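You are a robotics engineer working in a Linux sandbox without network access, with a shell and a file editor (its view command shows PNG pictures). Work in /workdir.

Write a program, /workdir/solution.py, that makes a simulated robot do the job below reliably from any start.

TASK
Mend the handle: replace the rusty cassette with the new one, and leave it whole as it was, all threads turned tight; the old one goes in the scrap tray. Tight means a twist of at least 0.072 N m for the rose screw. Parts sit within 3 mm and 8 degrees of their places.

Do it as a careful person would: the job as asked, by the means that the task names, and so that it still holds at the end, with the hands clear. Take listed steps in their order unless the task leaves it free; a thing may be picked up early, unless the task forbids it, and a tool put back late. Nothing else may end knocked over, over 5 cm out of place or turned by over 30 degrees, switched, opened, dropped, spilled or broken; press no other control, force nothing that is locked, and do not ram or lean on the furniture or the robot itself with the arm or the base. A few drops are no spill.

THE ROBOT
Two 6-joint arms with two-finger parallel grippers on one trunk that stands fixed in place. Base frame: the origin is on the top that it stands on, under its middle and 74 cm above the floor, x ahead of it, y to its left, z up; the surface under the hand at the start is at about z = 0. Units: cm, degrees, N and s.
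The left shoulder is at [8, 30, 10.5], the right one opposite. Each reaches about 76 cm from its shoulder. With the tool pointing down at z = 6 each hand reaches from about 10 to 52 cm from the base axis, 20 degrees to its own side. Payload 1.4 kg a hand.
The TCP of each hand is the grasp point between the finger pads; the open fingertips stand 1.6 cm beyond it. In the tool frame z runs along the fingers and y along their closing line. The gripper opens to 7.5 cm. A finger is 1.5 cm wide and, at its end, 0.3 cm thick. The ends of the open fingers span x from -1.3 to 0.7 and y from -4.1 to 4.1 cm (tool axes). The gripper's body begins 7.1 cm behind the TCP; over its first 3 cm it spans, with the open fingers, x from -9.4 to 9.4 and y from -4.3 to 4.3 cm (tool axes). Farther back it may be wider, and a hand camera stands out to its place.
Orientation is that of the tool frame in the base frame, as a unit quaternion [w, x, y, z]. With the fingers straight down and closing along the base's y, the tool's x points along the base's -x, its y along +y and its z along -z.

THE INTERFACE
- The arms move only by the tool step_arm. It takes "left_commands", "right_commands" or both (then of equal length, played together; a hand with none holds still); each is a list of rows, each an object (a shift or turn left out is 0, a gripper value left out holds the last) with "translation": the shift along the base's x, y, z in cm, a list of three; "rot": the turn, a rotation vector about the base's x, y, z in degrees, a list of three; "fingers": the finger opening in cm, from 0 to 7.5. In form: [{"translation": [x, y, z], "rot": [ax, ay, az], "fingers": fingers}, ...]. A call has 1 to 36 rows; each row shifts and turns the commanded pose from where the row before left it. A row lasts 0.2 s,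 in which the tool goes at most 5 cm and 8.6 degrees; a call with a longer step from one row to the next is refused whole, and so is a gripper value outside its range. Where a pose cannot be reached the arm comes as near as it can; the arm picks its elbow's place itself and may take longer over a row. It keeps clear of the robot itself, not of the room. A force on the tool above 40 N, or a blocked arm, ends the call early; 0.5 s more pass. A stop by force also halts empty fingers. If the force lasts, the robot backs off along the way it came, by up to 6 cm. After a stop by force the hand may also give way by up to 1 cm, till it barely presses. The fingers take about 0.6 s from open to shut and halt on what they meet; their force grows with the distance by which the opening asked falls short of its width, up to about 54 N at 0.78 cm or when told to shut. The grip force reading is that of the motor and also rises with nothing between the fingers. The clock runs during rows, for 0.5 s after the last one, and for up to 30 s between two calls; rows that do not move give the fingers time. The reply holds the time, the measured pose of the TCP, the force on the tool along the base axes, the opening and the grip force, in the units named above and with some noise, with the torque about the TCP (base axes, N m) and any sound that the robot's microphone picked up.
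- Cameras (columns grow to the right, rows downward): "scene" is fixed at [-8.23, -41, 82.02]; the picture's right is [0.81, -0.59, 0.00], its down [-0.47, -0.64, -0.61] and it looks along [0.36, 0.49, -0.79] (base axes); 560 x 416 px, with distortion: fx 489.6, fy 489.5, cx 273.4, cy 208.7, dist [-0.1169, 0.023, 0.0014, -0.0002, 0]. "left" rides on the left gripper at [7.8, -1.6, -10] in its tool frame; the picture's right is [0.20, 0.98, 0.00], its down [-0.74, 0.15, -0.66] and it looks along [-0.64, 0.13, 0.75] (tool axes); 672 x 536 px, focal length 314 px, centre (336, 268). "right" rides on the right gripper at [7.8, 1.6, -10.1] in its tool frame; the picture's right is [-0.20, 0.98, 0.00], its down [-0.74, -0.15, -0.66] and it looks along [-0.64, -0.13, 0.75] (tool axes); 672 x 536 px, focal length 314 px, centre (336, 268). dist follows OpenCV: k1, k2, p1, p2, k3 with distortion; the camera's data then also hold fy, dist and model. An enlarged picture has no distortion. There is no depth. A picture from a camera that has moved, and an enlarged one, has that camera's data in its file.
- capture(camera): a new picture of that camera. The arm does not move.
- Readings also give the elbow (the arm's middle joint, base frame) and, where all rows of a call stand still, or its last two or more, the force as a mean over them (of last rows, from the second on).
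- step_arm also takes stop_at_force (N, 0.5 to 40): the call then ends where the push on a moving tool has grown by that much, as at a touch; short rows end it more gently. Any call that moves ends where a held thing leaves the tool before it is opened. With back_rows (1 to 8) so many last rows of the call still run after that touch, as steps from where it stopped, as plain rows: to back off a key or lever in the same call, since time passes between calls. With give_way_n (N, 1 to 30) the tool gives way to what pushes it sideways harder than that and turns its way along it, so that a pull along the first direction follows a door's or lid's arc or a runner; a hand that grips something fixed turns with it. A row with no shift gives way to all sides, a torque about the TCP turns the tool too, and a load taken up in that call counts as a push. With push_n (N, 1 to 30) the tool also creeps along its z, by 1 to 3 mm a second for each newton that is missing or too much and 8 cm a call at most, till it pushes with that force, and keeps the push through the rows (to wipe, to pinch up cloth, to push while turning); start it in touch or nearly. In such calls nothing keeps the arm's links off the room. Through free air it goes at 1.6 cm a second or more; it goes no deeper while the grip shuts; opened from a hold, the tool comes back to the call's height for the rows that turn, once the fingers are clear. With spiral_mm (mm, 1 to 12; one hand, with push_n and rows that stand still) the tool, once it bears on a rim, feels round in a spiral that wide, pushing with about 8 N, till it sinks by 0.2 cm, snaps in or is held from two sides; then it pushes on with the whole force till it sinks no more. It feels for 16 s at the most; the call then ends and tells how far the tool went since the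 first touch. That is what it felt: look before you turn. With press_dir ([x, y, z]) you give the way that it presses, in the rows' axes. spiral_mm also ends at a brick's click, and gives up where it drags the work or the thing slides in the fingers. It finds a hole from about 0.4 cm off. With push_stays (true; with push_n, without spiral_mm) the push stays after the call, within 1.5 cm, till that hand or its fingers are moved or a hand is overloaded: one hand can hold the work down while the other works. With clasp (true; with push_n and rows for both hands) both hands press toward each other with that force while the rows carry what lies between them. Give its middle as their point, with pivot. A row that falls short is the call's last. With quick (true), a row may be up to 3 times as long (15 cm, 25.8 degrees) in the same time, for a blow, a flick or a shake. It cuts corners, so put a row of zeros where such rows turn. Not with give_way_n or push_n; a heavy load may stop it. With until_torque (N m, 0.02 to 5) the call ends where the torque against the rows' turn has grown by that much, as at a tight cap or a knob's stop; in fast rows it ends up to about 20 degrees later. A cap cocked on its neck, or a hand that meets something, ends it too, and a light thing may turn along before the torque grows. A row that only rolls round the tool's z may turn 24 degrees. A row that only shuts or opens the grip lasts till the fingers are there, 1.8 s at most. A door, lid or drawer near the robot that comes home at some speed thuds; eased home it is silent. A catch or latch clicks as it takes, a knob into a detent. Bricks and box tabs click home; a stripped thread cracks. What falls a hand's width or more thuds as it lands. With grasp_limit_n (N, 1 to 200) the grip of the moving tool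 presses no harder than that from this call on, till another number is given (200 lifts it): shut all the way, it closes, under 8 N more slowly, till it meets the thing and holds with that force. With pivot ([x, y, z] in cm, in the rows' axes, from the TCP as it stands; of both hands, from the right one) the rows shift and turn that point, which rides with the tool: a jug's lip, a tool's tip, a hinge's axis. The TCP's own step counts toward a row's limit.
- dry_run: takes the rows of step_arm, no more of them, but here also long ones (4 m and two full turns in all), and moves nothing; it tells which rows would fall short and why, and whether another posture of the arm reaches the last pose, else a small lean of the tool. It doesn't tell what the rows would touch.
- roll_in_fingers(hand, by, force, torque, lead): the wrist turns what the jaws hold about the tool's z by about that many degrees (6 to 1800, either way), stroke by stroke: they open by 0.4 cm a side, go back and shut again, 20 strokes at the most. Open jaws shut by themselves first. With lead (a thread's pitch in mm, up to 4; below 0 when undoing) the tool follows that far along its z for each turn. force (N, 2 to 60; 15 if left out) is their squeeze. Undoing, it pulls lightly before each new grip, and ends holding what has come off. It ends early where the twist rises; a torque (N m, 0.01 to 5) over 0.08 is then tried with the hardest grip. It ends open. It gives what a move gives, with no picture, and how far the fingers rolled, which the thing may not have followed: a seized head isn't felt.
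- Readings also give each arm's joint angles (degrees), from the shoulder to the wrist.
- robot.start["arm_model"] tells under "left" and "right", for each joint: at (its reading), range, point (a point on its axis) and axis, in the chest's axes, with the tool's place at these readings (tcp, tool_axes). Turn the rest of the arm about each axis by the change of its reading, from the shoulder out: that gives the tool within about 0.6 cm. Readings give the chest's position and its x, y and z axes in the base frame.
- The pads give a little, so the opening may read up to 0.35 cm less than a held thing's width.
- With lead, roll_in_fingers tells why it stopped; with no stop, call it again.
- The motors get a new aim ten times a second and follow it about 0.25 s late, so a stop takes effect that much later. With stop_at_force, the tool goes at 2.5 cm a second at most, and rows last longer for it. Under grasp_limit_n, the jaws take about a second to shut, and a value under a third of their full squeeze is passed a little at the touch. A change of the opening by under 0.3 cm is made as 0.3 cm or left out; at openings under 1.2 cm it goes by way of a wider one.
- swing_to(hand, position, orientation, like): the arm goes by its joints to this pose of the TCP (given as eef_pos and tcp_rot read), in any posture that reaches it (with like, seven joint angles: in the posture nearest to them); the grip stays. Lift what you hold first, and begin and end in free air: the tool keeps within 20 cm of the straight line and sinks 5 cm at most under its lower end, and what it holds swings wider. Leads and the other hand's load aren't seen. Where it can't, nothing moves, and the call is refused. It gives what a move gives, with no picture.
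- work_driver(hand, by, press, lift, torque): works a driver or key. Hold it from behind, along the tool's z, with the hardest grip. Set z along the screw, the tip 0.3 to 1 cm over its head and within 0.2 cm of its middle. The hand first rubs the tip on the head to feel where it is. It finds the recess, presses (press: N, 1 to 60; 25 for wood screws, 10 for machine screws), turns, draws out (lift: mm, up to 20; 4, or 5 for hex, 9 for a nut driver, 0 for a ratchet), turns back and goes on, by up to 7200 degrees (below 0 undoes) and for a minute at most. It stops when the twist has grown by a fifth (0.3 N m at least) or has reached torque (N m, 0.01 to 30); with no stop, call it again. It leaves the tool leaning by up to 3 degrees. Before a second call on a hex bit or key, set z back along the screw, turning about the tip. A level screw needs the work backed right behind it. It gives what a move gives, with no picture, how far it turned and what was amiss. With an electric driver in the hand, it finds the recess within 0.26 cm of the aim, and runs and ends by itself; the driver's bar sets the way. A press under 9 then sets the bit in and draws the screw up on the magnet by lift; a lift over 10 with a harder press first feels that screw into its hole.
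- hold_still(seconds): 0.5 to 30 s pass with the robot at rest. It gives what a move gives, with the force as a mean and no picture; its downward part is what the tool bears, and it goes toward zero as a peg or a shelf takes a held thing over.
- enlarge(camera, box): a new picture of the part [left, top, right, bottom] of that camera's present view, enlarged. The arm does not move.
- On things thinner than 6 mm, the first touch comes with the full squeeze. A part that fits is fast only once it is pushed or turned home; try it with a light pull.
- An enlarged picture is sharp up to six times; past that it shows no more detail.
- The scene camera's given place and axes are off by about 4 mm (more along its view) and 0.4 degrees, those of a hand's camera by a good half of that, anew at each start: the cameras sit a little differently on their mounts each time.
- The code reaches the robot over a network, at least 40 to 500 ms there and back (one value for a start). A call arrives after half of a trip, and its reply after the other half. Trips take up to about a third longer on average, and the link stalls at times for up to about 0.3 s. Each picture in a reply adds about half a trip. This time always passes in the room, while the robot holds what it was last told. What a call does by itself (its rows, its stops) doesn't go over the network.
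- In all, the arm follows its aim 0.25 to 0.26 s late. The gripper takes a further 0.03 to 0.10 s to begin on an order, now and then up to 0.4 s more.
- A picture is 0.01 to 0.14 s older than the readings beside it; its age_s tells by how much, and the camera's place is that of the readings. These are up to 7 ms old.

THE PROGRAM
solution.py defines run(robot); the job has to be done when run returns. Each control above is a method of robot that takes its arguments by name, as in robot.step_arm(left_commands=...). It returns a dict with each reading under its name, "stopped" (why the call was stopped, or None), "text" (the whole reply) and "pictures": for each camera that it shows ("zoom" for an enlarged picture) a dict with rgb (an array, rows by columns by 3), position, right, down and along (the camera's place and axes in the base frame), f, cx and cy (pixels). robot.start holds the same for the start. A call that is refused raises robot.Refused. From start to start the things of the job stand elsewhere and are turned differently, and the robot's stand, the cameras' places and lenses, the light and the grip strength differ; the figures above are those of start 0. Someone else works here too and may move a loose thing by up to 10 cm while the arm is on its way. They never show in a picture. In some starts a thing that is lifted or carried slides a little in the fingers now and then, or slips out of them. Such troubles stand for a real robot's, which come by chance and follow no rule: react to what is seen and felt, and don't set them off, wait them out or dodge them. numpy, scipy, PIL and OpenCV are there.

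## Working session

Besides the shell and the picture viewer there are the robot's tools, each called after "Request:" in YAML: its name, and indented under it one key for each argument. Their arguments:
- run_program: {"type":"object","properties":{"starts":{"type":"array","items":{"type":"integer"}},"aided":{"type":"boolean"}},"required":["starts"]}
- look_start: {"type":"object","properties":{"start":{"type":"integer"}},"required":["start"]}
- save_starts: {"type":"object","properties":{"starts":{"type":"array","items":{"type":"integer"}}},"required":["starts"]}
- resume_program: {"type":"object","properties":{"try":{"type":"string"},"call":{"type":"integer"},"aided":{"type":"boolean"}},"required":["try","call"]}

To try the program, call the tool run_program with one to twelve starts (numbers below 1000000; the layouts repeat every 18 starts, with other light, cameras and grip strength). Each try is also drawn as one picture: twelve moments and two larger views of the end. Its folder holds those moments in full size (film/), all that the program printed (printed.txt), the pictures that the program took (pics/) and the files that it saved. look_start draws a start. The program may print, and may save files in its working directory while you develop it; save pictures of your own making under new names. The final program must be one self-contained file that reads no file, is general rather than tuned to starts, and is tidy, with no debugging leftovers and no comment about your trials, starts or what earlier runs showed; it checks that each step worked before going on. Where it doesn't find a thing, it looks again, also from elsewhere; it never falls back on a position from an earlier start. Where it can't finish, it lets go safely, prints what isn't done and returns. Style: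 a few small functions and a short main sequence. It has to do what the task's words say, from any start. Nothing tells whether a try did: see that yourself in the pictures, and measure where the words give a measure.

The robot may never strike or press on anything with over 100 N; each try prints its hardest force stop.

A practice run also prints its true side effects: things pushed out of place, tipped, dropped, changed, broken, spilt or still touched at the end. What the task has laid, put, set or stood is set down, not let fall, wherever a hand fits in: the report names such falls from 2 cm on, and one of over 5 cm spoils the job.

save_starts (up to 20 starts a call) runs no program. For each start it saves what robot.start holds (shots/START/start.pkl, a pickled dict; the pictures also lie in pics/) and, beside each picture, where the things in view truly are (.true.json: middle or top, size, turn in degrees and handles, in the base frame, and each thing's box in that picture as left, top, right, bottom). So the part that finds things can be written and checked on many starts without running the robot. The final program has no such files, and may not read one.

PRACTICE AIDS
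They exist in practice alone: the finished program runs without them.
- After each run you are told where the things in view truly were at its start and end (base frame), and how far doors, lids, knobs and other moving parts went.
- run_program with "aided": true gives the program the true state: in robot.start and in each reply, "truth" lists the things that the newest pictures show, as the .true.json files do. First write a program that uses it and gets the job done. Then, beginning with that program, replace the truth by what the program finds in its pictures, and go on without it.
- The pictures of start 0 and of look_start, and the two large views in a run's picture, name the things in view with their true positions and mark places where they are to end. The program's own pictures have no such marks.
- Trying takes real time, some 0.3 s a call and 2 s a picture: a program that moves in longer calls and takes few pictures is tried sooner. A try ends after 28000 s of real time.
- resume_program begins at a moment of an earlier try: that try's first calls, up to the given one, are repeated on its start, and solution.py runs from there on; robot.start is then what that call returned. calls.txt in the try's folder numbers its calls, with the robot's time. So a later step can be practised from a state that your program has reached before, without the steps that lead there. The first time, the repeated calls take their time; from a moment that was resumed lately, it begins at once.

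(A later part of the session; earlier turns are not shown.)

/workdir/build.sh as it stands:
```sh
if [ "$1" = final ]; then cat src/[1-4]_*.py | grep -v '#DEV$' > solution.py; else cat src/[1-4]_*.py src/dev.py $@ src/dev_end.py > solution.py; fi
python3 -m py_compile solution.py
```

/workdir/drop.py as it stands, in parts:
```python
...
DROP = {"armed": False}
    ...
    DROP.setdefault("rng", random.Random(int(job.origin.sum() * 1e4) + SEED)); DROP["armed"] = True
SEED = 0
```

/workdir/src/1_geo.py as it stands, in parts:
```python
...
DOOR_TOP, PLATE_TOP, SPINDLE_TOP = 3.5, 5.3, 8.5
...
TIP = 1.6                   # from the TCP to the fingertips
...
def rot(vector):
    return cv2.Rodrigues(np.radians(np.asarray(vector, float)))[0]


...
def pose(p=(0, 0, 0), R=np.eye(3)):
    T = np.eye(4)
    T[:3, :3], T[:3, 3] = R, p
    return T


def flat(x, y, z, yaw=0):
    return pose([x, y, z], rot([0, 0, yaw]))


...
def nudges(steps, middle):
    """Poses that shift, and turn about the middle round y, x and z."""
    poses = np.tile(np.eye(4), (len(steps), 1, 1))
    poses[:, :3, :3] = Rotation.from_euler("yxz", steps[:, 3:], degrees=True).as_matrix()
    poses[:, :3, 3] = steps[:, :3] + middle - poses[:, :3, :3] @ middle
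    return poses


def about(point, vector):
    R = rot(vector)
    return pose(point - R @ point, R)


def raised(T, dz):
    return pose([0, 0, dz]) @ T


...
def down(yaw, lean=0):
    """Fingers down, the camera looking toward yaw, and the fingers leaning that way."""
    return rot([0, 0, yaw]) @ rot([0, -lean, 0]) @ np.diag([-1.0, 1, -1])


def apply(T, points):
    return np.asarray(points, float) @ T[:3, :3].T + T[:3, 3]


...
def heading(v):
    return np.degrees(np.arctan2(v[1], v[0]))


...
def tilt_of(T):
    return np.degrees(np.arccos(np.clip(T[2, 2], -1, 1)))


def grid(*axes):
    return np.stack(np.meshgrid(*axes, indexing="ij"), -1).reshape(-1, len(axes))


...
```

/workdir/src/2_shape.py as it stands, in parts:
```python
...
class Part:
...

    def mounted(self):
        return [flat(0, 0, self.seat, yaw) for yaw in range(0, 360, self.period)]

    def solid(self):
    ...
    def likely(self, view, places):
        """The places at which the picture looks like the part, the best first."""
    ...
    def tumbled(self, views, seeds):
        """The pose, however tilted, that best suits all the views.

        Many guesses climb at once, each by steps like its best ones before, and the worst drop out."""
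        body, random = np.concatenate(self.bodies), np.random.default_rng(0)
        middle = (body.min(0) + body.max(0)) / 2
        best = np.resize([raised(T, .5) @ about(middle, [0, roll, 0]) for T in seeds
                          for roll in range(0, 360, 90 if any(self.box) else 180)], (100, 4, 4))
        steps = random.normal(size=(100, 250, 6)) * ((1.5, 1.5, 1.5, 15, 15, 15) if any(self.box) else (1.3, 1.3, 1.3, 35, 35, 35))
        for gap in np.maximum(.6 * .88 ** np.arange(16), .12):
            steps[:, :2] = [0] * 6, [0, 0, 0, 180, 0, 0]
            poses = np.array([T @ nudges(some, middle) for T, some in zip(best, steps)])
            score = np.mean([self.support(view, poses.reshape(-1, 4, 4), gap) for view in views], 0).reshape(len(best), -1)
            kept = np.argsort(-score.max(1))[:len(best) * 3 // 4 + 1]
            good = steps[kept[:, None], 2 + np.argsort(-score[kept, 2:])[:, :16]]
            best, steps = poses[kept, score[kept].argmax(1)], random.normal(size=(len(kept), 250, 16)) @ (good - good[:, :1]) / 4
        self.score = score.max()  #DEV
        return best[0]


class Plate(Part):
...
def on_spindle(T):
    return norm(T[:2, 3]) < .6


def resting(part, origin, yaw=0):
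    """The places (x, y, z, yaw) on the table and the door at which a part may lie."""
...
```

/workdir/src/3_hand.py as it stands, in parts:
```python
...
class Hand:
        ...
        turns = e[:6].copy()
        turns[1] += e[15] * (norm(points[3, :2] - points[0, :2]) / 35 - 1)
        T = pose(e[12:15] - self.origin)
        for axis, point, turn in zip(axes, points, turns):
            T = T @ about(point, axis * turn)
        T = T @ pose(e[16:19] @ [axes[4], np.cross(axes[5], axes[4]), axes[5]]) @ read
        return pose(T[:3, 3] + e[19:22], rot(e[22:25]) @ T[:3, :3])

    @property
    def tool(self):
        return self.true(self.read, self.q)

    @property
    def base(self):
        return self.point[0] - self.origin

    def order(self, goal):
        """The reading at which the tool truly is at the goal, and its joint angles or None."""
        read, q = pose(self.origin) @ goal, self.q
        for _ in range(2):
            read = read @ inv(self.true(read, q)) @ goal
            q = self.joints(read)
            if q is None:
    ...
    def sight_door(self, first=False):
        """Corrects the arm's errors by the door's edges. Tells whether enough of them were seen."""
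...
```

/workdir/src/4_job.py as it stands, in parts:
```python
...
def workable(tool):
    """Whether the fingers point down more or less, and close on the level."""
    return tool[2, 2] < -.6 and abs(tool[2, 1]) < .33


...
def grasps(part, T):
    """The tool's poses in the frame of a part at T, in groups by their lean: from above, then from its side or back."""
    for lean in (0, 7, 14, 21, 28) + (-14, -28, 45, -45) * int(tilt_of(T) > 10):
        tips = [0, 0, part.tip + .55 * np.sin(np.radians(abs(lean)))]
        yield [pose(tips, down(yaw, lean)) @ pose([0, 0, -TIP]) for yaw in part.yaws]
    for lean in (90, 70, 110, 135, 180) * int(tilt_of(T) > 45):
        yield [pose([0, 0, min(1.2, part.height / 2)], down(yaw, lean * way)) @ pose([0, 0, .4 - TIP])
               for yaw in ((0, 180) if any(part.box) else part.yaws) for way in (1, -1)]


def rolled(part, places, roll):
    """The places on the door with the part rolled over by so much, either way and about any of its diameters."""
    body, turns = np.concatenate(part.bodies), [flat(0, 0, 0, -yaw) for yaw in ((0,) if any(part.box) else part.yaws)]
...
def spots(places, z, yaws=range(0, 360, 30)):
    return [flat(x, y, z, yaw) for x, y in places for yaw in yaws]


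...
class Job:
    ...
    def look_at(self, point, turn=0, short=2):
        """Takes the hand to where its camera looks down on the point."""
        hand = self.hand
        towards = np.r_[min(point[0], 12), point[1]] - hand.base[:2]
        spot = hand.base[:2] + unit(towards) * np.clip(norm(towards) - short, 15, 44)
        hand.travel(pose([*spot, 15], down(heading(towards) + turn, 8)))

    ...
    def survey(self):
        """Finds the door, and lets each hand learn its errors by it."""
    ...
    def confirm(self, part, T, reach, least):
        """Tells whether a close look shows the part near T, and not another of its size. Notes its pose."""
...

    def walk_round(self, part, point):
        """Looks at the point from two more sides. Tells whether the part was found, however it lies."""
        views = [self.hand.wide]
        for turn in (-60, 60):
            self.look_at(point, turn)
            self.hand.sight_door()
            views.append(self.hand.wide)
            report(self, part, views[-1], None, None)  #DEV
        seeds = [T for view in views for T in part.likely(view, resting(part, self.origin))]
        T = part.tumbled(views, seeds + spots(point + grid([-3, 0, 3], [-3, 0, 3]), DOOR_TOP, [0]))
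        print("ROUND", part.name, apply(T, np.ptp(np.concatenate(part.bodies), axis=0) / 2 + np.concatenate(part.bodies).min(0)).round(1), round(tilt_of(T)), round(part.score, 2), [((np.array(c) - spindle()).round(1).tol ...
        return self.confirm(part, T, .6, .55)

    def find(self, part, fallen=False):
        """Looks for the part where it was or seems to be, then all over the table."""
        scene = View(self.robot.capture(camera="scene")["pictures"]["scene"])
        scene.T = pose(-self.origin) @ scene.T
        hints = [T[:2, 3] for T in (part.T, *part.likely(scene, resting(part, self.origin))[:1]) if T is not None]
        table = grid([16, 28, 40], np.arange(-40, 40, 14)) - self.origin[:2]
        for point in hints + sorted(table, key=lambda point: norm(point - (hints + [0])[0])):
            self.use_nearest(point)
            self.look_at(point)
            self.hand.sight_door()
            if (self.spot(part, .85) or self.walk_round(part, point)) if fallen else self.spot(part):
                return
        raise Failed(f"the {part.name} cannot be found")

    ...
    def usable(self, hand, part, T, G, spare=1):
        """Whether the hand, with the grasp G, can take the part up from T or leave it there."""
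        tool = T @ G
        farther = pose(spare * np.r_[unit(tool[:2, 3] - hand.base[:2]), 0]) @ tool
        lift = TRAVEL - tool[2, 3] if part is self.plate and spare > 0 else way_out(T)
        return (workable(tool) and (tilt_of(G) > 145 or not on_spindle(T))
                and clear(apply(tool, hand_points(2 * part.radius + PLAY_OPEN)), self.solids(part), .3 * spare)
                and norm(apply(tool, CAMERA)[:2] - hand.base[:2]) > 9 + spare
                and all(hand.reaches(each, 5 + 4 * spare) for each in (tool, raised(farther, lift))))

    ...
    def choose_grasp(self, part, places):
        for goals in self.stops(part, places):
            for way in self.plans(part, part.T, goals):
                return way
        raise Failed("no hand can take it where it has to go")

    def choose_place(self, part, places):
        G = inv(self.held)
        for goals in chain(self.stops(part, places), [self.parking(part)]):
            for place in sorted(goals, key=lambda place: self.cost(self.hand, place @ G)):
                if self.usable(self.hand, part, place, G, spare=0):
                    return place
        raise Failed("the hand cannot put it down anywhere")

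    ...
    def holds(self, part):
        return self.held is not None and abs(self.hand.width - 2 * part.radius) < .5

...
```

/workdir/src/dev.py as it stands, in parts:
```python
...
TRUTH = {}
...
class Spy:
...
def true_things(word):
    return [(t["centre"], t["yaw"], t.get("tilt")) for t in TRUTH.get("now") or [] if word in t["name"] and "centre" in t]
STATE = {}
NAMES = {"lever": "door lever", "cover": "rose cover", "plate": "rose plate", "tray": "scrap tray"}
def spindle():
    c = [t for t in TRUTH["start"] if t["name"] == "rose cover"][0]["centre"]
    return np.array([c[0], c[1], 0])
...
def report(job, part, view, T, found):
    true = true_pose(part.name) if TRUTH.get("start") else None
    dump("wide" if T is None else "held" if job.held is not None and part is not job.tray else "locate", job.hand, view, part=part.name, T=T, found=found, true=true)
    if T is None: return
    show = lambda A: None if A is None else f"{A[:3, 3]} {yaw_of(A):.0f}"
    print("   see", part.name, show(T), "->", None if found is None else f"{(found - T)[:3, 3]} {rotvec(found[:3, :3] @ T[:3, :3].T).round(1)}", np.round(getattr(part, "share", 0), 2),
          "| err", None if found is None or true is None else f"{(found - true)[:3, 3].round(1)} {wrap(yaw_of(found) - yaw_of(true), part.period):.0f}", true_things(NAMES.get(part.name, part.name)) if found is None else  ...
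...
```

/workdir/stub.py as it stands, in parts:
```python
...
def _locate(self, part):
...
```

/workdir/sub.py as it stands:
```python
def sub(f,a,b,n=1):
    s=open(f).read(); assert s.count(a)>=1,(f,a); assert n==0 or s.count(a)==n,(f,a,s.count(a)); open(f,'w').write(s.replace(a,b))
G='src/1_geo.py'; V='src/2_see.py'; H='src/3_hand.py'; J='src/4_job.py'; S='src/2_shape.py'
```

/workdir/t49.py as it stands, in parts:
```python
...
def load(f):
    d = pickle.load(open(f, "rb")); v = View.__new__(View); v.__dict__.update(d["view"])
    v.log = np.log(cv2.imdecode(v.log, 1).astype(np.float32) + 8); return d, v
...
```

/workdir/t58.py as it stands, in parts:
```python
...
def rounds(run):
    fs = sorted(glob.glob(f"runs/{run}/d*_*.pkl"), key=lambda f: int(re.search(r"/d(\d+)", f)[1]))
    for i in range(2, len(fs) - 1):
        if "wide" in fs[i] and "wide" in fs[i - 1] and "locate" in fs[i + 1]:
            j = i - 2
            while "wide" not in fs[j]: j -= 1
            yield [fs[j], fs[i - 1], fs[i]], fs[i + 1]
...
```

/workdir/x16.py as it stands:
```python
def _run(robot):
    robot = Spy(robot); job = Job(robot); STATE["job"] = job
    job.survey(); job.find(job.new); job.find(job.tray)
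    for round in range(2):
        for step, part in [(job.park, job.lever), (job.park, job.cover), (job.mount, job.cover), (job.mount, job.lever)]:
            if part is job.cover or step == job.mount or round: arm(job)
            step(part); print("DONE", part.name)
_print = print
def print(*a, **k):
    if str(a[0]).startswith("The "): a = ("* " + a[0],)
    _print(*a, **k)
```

```bash
cd /workdir && python3 - <<'EOF'
from sub import *
sub(S, '''    def mounted(self):
        return [flat(0, 0, self.seat, yaw) for yaw in range(0, 360, self.period)]
''', '''    @property
    def middle(self):
        return np.array([0, self.box[3] / 2, self.height / 2])

    def mounted(self):
        return [flat(0, 0, self.seat, yaw) for yaw in range(0, 360, self.period)]
''')
sub(S, '''        """The pose, however tilted, that best suits all the views.
''', '''        """The pose, however tilted, that best suits all the views, or None.
''')
sub(S, '''        body, random = np.concatenate(self.bodies), np.random.default_rng(0)
        middle = (body.min(0) + body.max(0)) / 2
        best = np.resize([raised(T, .5) @ about(middle, [0, roll, 0]) for T in seeds''', '''        random = np.random.default_rng(0)
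        best = np.resize([raised(T, .5) @ about(self.middle, [0, roll, 0]) for T in seeds''')
sub(S, "T @ nudges(some, middle) for", "T @ nudges(some, self.middle) for")
sub(S, '''        return best[0]

''', '''        return best[0] if score.max() > .4 else None

''')
s = open(J).read()
a, b = s.index("    def walk_round"), s.index("    def find(self, part")
s = s[:a] + '''    def walk_round(self, part, point, rounds=2):
        """Looks down on the point from three sides. Tells whether the part was found, however it lies."""
        hand, views = self.hand, []
        for turn in (-60, 60, 0):
            self.look_at(point + 5 * rot([0, 0, heading(point - hand.base[:2]) + turn])[:2, 0], turn)
            hand.sight_door()
            views.append(hand.wide)
            report(self, part, views[-1], None, None)  #DEV
        seeds = [T for view in views for T in part.likely(view, resting(part, self.origin))]
        T = part.tumbled(views, seeds + spots(point + grid([-3, 0, 3], [-3, 0, 3]), DOOR_TOP, [0]))
        print("ROUND", part.name, None if T is None else (apply(T, part.middle).round(1).tolist(), round(tilt_of(T))), round(part.score, 2), [((np.array(c) - spindle()).round(1).tolist(), t) for c, _, t in true_things(NAMES.get(part.name, part.name))] if TRUTH.get("start") else "")  #DEV
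        if T is None:
            return False
        middle = apply(T, part.middle)[:2]
        if norm(middle - point) > 5 and rounds > 1:
            return self.walk_round(part, middle, rounds - 1)
        return self.confirm(part, T, .6, .47)

''' + s[b:]
open(J, "w").write(s)
sub(J, "hints = [T[:2, 3] for T in (part.T, *part.likely(scene, resting(part, self.origin))[:1]) if T is not None]",
       "hints = [apply(T, part.middle * fallen)[:2] for T in (part.T, *part.likely(scene, resting(part, self.origin))[:1])\n                 if T is not None]")
sub(J, '''               for yaw in ((0, 180) if any(part.box) else part.yaws) for way in (1, -1)]
''', '''               for yaw in ((0, 180) if any(part.box) else part.yaws) for way in (1, -1)]
    if any(part.box):   # by the bar
        yield [pose([0, y, 3.33], rot([0, roll, 0]) @ down(yaw)) @ pose([0, 0, .3 - TIP])
               for y in (4.5, 7.5) for roll in (0, 90, 180, 270) for yaw in part.yaws]
''')
sub(J, "return (workable(tool) and (tilt_of(G) > 145 or not on_spindle(T))", "return (workable(tool) and (tilt_of(G) > 145 and norm(G[:2, 3]) < 2 or not on_spindle(T))")
sub(J, "return self.held is not None and abs(self.hand.width - 2 * part.radius) < .5", "return self.held is not None and -.5 - any(part.box) < self.hand.width - 2 * part.radius < .5")
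sub("x16.py", "SEED = 0", "SEED = 0")
s = open("t58.py").read().replace('if "wide" in fs[i] and "wide" in fs[i - 1] and "locate" in fs[i + 1]:', 'if "wide" in fs[i] and "wide" in fs[i - 1] and "locate" in fs[i + 1]:')
EOF
grep -n "def grasps" -A12 src/4_job.py | head -16; grep -n "Tray(" -A2 src/2_shape.py | tail -3; sh build.sh drop.py x16.py && echo built
```

```text
48:def grasps(part, T):
49-    """The tool's poses in the frame of a part at T, in groups by their lean: from above, then from its side or back."""
50-    for lean in (0, 7, 14, 21, 28) + (-14, -28, 45, -45) * int(tilt_of(T) > 10):
51-        tips = [0, 0, part.tip + .55 * np.sin(np.radians(abs(lean)))]
52-        yield [pose(tips, down(yaw, lean)) @ pose([0, 0, -TIP]) for yaw in part.yaws]
53-    for lean in (90, 70, 110, 135, 180) * int(tilt_of(T) > 45):
54-        yield [pose([0, 0, min(1.2, part.height / 2)], down(yaw, lean * way)) @ pose([0, 0, .4 - TIP])
55-               for yaw in ((0, 180) if any(part.box) else part.yaws) for way in (1, -1)]
56-    if any(part.box):   # by the bar
57-        yield [pose([0, y, 3.33], rot([0, roll, 0]) @ down(yaw)) @ pose([0, 0, .3 - TIP])
58-               for y in (4.5, 7.5) for roll in (0, 90, 180, 270) for yaw in part.yaws]
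59-
60-
333:        Tray("tray", ((.9, -1.3, -3), (2.5, .3, 1)), .7, 2.2, box=(-5.3, 5.3, -4.3, 4.3), turns=range(0, 180, 10),
334-             bodies=(grid([-9, 9], [-8, 8], [0, 2.2]),))]
335-
builtTraceback (most recent call last):
  File "<stdin>", line 56, in <module>
  File "/workdir/sub.py", line 2, in sub
    s=open(f).read(); assert s.count(a)>=1,(f,a); assert n==0 or s.count(a)==n,(f,a,s.count(a)); open(f,'w').write(s.replace(a,b))
                             ^^^^^^^^^^^^^
AssertionError: ('x16.py', 'SEED = 0')
```

```bash
cd /workdir && cat > t60.py <<'EOF'
# is there a plan for the last found pose of a run?
import sys, glob, pickle, re, time
OFFLINE = 1
exec("".join(open(f"src/{n}.py").read() for n in ("1_geo", "2_see", "2_shape", "3_hand", "4_job")))
np.set_printoptions(precision=1, suppress=True, linewidth=200)
def job_of(run):
    class R: start = pickle.load(open(f"runs/{run}/start.pkl", "rb"))
    job = Job(R)
    s = pickle.load(open(sorted(glob.glob(f"runs/{run}/step*.pkl"))[-1], "rb"))
    for h, d in zip(job.hands, s["hands"]): h.__dict__.update(d)
    for p, T in zip(job.parts + [job.tray], s["parts"]): p.T = T
    job.__dict__.update(s["job"]); return job
if __name__ == "__main__":
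  for run in sys.argv[1:]:
    job = job_of(run)
    fs = sorted(glob.glob(f"runs/{run}/d*_locate.pkl"), key=lambda f: int(re.search(r"/d(\d+)", f)[1]))
    d = next(d for d in (pickle.load(open(f, "rb")) for f in fs[::-1]) if d["found"] is not None)
    part = next(p for p in job.parts if p.name == d["part"]); part.T = d["found"]; t = time.time()
    try:
        hand, G = job.choose_grasp(part, part.mounted()); job.hand, job.held = hand, inv(G)
        place = job.choose_place(part, part.mounted())
        print(run, part.name, part.T[:3, 3], round(tilt_of(part.T)), "->", hand.side, apply(G, [0, 0, TIP]), "tool tilt", round(180 - tilt_of(part.T @ G)), "to", place[:3, 3], round(tilt_of(place)), round(time.time() - t))
    except Failed as e: print(run, part.T[:3, 3], round(tilt_of(part.T)), e)
EOF
python3 t60.py 119_start{0,3,5,7} 117_start3
```

```text
119_start0 lever [-3.8 -2.4  3.8] 12 -> right [0.  7.5 3. ] tool tilt 12 to [-5.6 -8.   0.8] 0 0
119_start3 lever [-3.2 -2.7  4.4] 90 -> right [-0.3  7.5  3.3] tool tilt 4 to [-2.3 -8.   4.3] 90 0
119_start5 lever [-8.3  5.4  0.9] 2 -> right [0.  4.5 3. ] tool tilt 2 to [-5.6 -8.   0.8] 0 0
119_start7 lever [-0.5 -4.2  4.4] 98 -> right [-0.3  7.5  3.3] tool tilt 8 to [-2.3 -8.   4.3] 90 0
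117_start3 lever [-1.9 -3.5  4. ] 86 -> right [-0.3  7.5  3.3] tool tilt 4 to [-2.3 -8.   4.3] 90 0
```

```bash
cd /workdir && cat >> drop.py <<'EOF'
_round = Job.walk_round
def _counted(job, *a):
    DROP["rounds"] = DROP.get("rounds", 0) + 1
    if DROP["rounds"] > 7: raise SystemError("too many rounds")
    return _round(job, *a)
Job.walk_round = _counted
_arm = arm
def arm(job): DROP["rounds"] = 0; _arm(job)
EOF
cat > x18.py <<'EOF'
SEED = 1
def _run(robot):
    robot = Spy(robot); job = Job(robot); STATE["job"] = job
    job.survey(); job.find(job.new); job.find(job.tray)
    for round in range(3):
        for step, part in [(job.park, job.lever), (job.mount, job.lever)]:
            arm(job); step(part); print("DONE", part.name)
_print = print
def print(*a, **k):
    if str(a[0]).startswith("The "): a = ("* " + a[0],)
    _print(*a, **k)
EOF
sh build.sh drop.py x18.py && echo built
```

```text
built
```

Request:
run_program:
  starts: [0,1,2,3,7,9]
  aided: true

```text
start 0: the program ran to its end; ended at 521 s after 251 calls; force stops 0; side effects: none; picture: runs/120_start0/film.png
truly, at the start (base frame, cm): rose cover middle [23.0, -12.5, 4.8], turned -90.0 degrees; door lever middle [23.0, -7.6, 8.1], turned -90.0 degrees; handle scrap top [33.6, 15.8, 0.4], turned -76.0 degrees; scrap tray middle [33.6, 15.8, 1.1], turned -76.0 degrees; door handle leaflet middle [54.1, 4.1, 13.3], turned -96.0 degrees; cross screwdriver middle [12.7, 7.0, 1.5], turned -109.0 degrees
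truly, at the end (base frame, cm): new cassette middle [25.3, -23.7, 0.5], turned 161.0 degrees; rose cover middle [23.0, -12.5, 4.8], turned -90.0 degrees; door lever middle [11.3, 0.4, 2.9], turned -163.0 degrees; handle scrap top [33.6, 15.8, 0.4], turned -76.0 degrees; cross screwdriver middle [12.7, 7.1, 1.5], turned -107.0 degrees; scrap tray middle [33.6, 15.8, 1.1], turned -76.0 degrees
RESULT failed the right hand was stopped on its way 520.5

start 1: the program ran to its end; ended at 275 s after 140 calls; force stops 0; side effects: none; picture: runs/120_start1/film.png
truly, at the start (base frame, cm): new cassette middle [22.5, -20.5, 0.5], turned 69.0 degrees; rose cover middle [28.0, -2.5, 4.8], turned -90.0 degrees; door lever middle [28.0, 2.4, 8.1], turned -90.0 degrees; handle scrap top [38.5, 27.8, 0.4], turned -76.0 degrees; scrap tray middle [38.5, 27.8, 1.1], turned -76.0 degrees; cross screwdriver middle [19.6, 22.6, 1.5], turned -113.0 degrees; door handle leaflet middle [57.5, -4.6, 13.3], turned -97.0 degrees
truly, at the end (base frame, cm): new cassette middle [22.5, -20.5, 0.5], turned 69.0 degrees; rose cover middle [28.0, -2.5, 4.8], turned -90.0 degrees; door lever middle [24.1, 0.2, 4.5], turned -97.0 degrees; handle scrap top [38.5, 27.8, 0.4], turned -76.0 degrees; cross screwdriver middle [19.6, 22.6, 1.5], turned -113.0 degrees; scrap tray middle [38.5, 27.8, 1.1], turned -76.0 degrees; door handle leaflet middle [57.5, -4.6, 13.3], turned -97.0 degrees
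RESULT CRASH SystemError('too many rounds') 274.4

start 2: the program ran to its end; ended at 1230 s after 590 calls; force stops 0; side effects: none; picture: runs/120_start2/film.png
truly, at the start (base frame, cm): new cassette middle [36.4, -33.1, 0.5], turned 167.0 degrees; rose cover middle [33.0, -22.5, 4.8], turned -90.0 degrees; door lever middle [33.0, -17.6, 8.1], turned -90.0 degrees; handle scrap top [49.9, 2.8, 0.4], turned -82.0 degrees; cross screwdriver middle [32.1, 7.4, 1.5], turned -118.0 degrees; door handle leaflet middle [67.3, -19.7, 13.3], turned -91.0 degrees; scrap tray middle [49.9, 2.8, 1.1], turned -82.0 degrees
truly, at the end (base frame, cm): new cassette middle [36.4, -33.1, 0.5], turned 167.0 degrees; rose cover middle [33.0, -22.5, 4.8], turned -90.0 degrees; door lever middle [28.3, -21.0, 4.7], turned -77.0 degrees; handle scrap top [49.9, 2.8, 0.4], turned -82.0 degrees; cross screwdriver middle [32.1, 7.4, 1.5], turned -118.0 degrees; scrap tray middle [49.9, 2.8, 1.1], turned -82.0 degrees; door handle leaflet middle [67.3, -19.7, 13.3], turned -91.0 degrees
RESULT CRASH SystemError('too many rounds') 1223.2

start 3: the program ran to its end; ended at 570 s after 296 calls; force stops 0; side effects: none; picture: runs/120_start3/film.png
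truly, at the start (base frame, cm): new cassette middle [31.5, -44.4, 0.5], turned -88.0 degrees; rose cover middle [23.0, -17.5, 4.8], turned -90.0 degrees; door lever middle [23.0, -12.6, 8.1], turned -90.0 degrees; scrap tray middle [31.2, 17.5, 1.1], turned -98.0 degrees; door handle leaflet middle [53.7, -8.4, 13.3], turned -101.0 degrees; cross screwdriver middle [11.0, 10.6, 1.5], turned -94.0 degrees
truly, at the end (base frame, cm): new cassette middle [31.5, -44.4, 0.5], turned -88.0 degrees; rose cover middle [23.0, -17.5, 4.8], turned -90.0 degrees; door lever middle [8.6, -12.5, 1.0], turned -81.0 degrees; scrap tray middle [31.2, 17.5, 1.1], turned -98.0 degrees; cross screwdriver middle [11.0, 10.6, 1.5], turned -94.0 degrees
RESULT CRASH SystemError('too many rounds') 567.6

start 7: the program ran to its end; ended at 863 s after 416 calls; force stops 0; side effects: none; picture: runs/120_start7/film.png
truly, at the start (base frame, cm): new cassette middle [17.6, -20.1, 0.5], turned 5.0 degrees; rose cover middle [33.0, -7.5, 4.8], turned -90.0 degrees; door lever middle [33.0, -2.6, 8.1], turned -90.0 degrees; handle scrap top [45.1, 23.2, 0.4], turned -109.0 degrees; scrap tray middle [45.1, 23.2, 1.1], turned -109.0 degrees; cross screwdriver middle [18.9, 16.7, 1.5], turned -115.0 degrees; door handle leaflet middle [64.3, -7.8, 13.3], turned -86.0 degrees
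truly, at the end (base frame, cm): new cassette middle [17.6, -20.1, 0.5], turned 5.0 degrees; rose plate middle [33.0, -7.5, 4.9], turned -90.0 degrees; rose cover middle [33.0, -7.5, 4.8], turned -90.0 degrees; door lever middle [18.4, -1.1, 1.0], turned -104.0 degrees; handle scrap top [45.1, 23.2, 0.4], turned -109.0 degrees; door handle leaflet middle [64.3, -7.8, 13.3], turned -86.0 degrees; cross screwdriver middle [18.9, 16.7, 1.5], turned -115.0 degrees; scrap tray middle [45.1, 23.2, 1.1], turned -109.0 degrees
RESULT CRASH SystemError('too many rounds') 860.4

start 9: the program ran to its end; ended at 328 s after 170 calls; force stops 0; side effects: none; picture: runs/120_start9/film.png
truly, at the start (base frame, cm): new cassette middle [31.0, -16.8, 0.5], turned 157.0 degrees; rose cover middle [33.0, -7.5, 4.8], turned -90.0 degrees; door lever middle [33.0, -2.6, 8.1], turned -90.0 degrees; handle scrap top [41.6, 19.9, 0.4], turned -116.0 degrees; scrap tray middle [41.6, 19.9, 1.1], turned -116.0 degrees; cross screwdriver middle [26.9, 26.5, 1.5], turned -66.0 degrees; door handle leaflet middle [61.3, 6.0, 13.3], turned -90.0 degrees
truly, at the end (base frame, cm): new cassette middle [31.0, -16.8, 0.5], turned 157.0 degrees; rose cover middle [33.0, -7.5, 4.8], turned -90.0 degrees; door lever middle [46.2, 3.0, 1.0], turned -61.0 degrees; handle scrap top [41.6, 19.9, 0.4], turned -116.0 degrees; cross screwdriver middle [26.9, 26.5, 1.5], turned -66.0 degrees; door handle leaflet middle [61.3, 6.0, 13.3], turned -90.0 degrees; scrap tray middle [41.6, 19.9, 1.1], turned -116.0 degrees
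RESULT CRASH SystemError('too many rounds') 324.5
```

```bash
cd /workdir; wc -l src/*; cat dl.sh; cat build.sh
```

```text
  122 src/1_geo.py
  151 src/2_see.py
  348 src/2_shape.py
  286 src/3_hand.py
  736 src/4_job.py
   75 src/dev.py
    8 src/dev_end.py
 1726 total
for d in "$@"; do echo "-- $d"; grep -hE "^DROP|^DONE|^\* The|^PLAN|^ROUND" runs/$d/log.txt | grep -v purpose | sed -E "s/ call [0-9]+//; s/\('(cover|lever)', //; s/(lean -?[0-9]+) .*/\1/; s/\* The [a-z]+: /!/; s/DROP ([a-z]+) at \[[^]]*\]/DROP \1/; s/PLAN [a-z]+ (.)[a-z]+ yaw/P\1/; s/ROUND [a-z]+/R/; s/ +/ /g" | cut -c1-${W:-64} | uniq | head -${N:-48} | tr '\n' '|'; echo; done
if [ "$1" = final ]; then cat src/[1-4]_*.py | grep -v '#DEV$' > solution.py; else cat src/[1-4]_*.py src/dev.py $@ src/dev_end.py > solution.py; fi
python3 -m py_compile solution.py
```

```bash
cd /workdir; N=60 W=200 bash dl.sh 120_start0 120_start1 120_start2
```

```text
-- 120_start0
Pr 90 lean 0|DROP lever [(3.2, 11.1, 4.5), 91)]|R ([3.3, 11.2, 4.5], 94) 0.73 [([3.2, 11.1, 4.5], 91)]|R ([3.3, 11.1, 4.8], 94) 0.62 [([3.2, 11.1, 4.5], 91)]|Pr 15 lean 70|!it is not where it was.|R ([-4.4, -2.1, 3.0], 16) 0.54 [([-4.9, -2.9, 2.8], 0)]|Pl -98 lean 21|DONE lever|Pr -268 lean 0|DROP lever [(-3.4, 4.4, 4.4), 15)]|R ([-3.4, 4.4, 4.5], 16) 0.58 [([-3.4, 4.4, 4.4], 15)]|Pr 65 lean 0|DONE lever|Pr -270 lean 0|DROP lever [(-11.7, 12.9, 2.9), 91)]|R None 0.36 [([-11.7, 12.9, 2.9], 91)]|R None 0.14 [([-11.7, 12.9, 2.9], 91)]|R ([-11.7, 12.7, 3.0], 116) 0.43 [([-11.7, 12.9, 2.9], 91)]|
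-- 120_start1
Pr 90 lean 0|DROP lever [(-3.9, 2.7, 4.5), 91)]|R None 0.29 [([-3.9, 2.7, 4.5], 91)]|R None 0.15 [([-3.9, 2.7, 4.5], 91)]|R None 0.3 [([-3.9, 2.7, 4.5], 91)]|R None 0.37 [([-3.9, 2.7, 4.5], 91)]|R None 0.4 [([-3.9, 2.7, 4.5], 91)]|R None 0.3 [([-3.9, 2.7, 4.5], 91)]|R ([-3.9, 2.8, 4.7], 93) 0.65 [([-3.9, 2.7, 4.5], 91)]|
-- 120_start2
Pr 90 lean 0|DROP lever [(-4.2, 1.2, 4.4), 15)]|R ([-4.1, 1.2, 4.3], 15) 0.54 [([-4.2, 1.2, 4.4], 15)]|Pr -268 lean 0|DONE lever|Pr -270 lean 0|DROP lever [(-3.3, 0.6, 4.5), 92)]|R None 0.3 [([-3.3, 0.6, 4.5], 92)]|R ([-3.3, 0.6, 4.5], 92) 0.6 [([-3.3, 0.6, 4.5], 92)]|Pr -35 lean 70|!it is not where it was.|R ([-4.9, -3.0, 2.6], 3) 0.51 [([-5.0, -3.0, 2.8], 0)]|Pr 83 lean 0|DONE lever|Pr -270 lean 0|DROP lever [(-4.5, -1.4, 4.4), 15)]|R ([-4.4, -1.5, 4.2], 15) 0.57 [([-4.5, -1.4, 4.4], 15)]|Pr 87 lean 0|DONE lever|Pr -269 lean 0|DROP lever [(-4.2, 1.7, 4.5), 91)]|R None 0.38 [([-4.2, 1.7, 4.5], 91)]|R ([-4.1, 1.7, 4.5], 99) 0.71 [([-4.2, 1.7, 4.5], 91)]|Pr 82 lean 90|Pr 1 lean 70|!it is not where it was.|R ([-5.0, -3.0, 2.6], 2) 0.51 [([-5.0, -3.1, 2.8], 0)]|Pr 84 lean 0|!something is in the way down.|Pr -269 lean 0|!it has slipped out of the fingers.|Pr -270 lean 0|DONE lever|Pr 90 lean 0|DROP lever [(-4.7, 1.5, 4.7), 35)]|R ([-4.6, 1.6, 4.6], 35) 0.62 [([-4.7, 1.5, 4.7], 35)]|!no hand can take it where it has to go.|R ([-4.7, 1.5, 4.6], 35) 0.58 [([-4.7, 1.5, 4.7], 35)]|!no hand can take it where it has to go.|R ([-4.7, 1.5, 4.6], 35) 0.57 [([-4.7, 1.5, 4.7], 35)]|!no hand can take it where it has to go.|R ([-4.7, 1.5, 4.6], 36) 0.57 [([-4.7, 1.5, 4.7], 35)]|!no hand can take it where it has to go.|R ([-4.7, 1.5, 4.6], 37) 0.58 [([-4.7, 1.5, 4.7], 35)]|!no hand can take it where it has to go.|R ([-4.7, 1.5, 4.6], 35) 0.57 [([-4.7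, 1.5, 4.7], 35)]|!no hand can take it where it has to go.|R ([-4.7, 1.5, 4.6], 36) 0.58 [([-4.7, 1.5, 4.7], 35)]|!no hand can take it where it has to go.|
```

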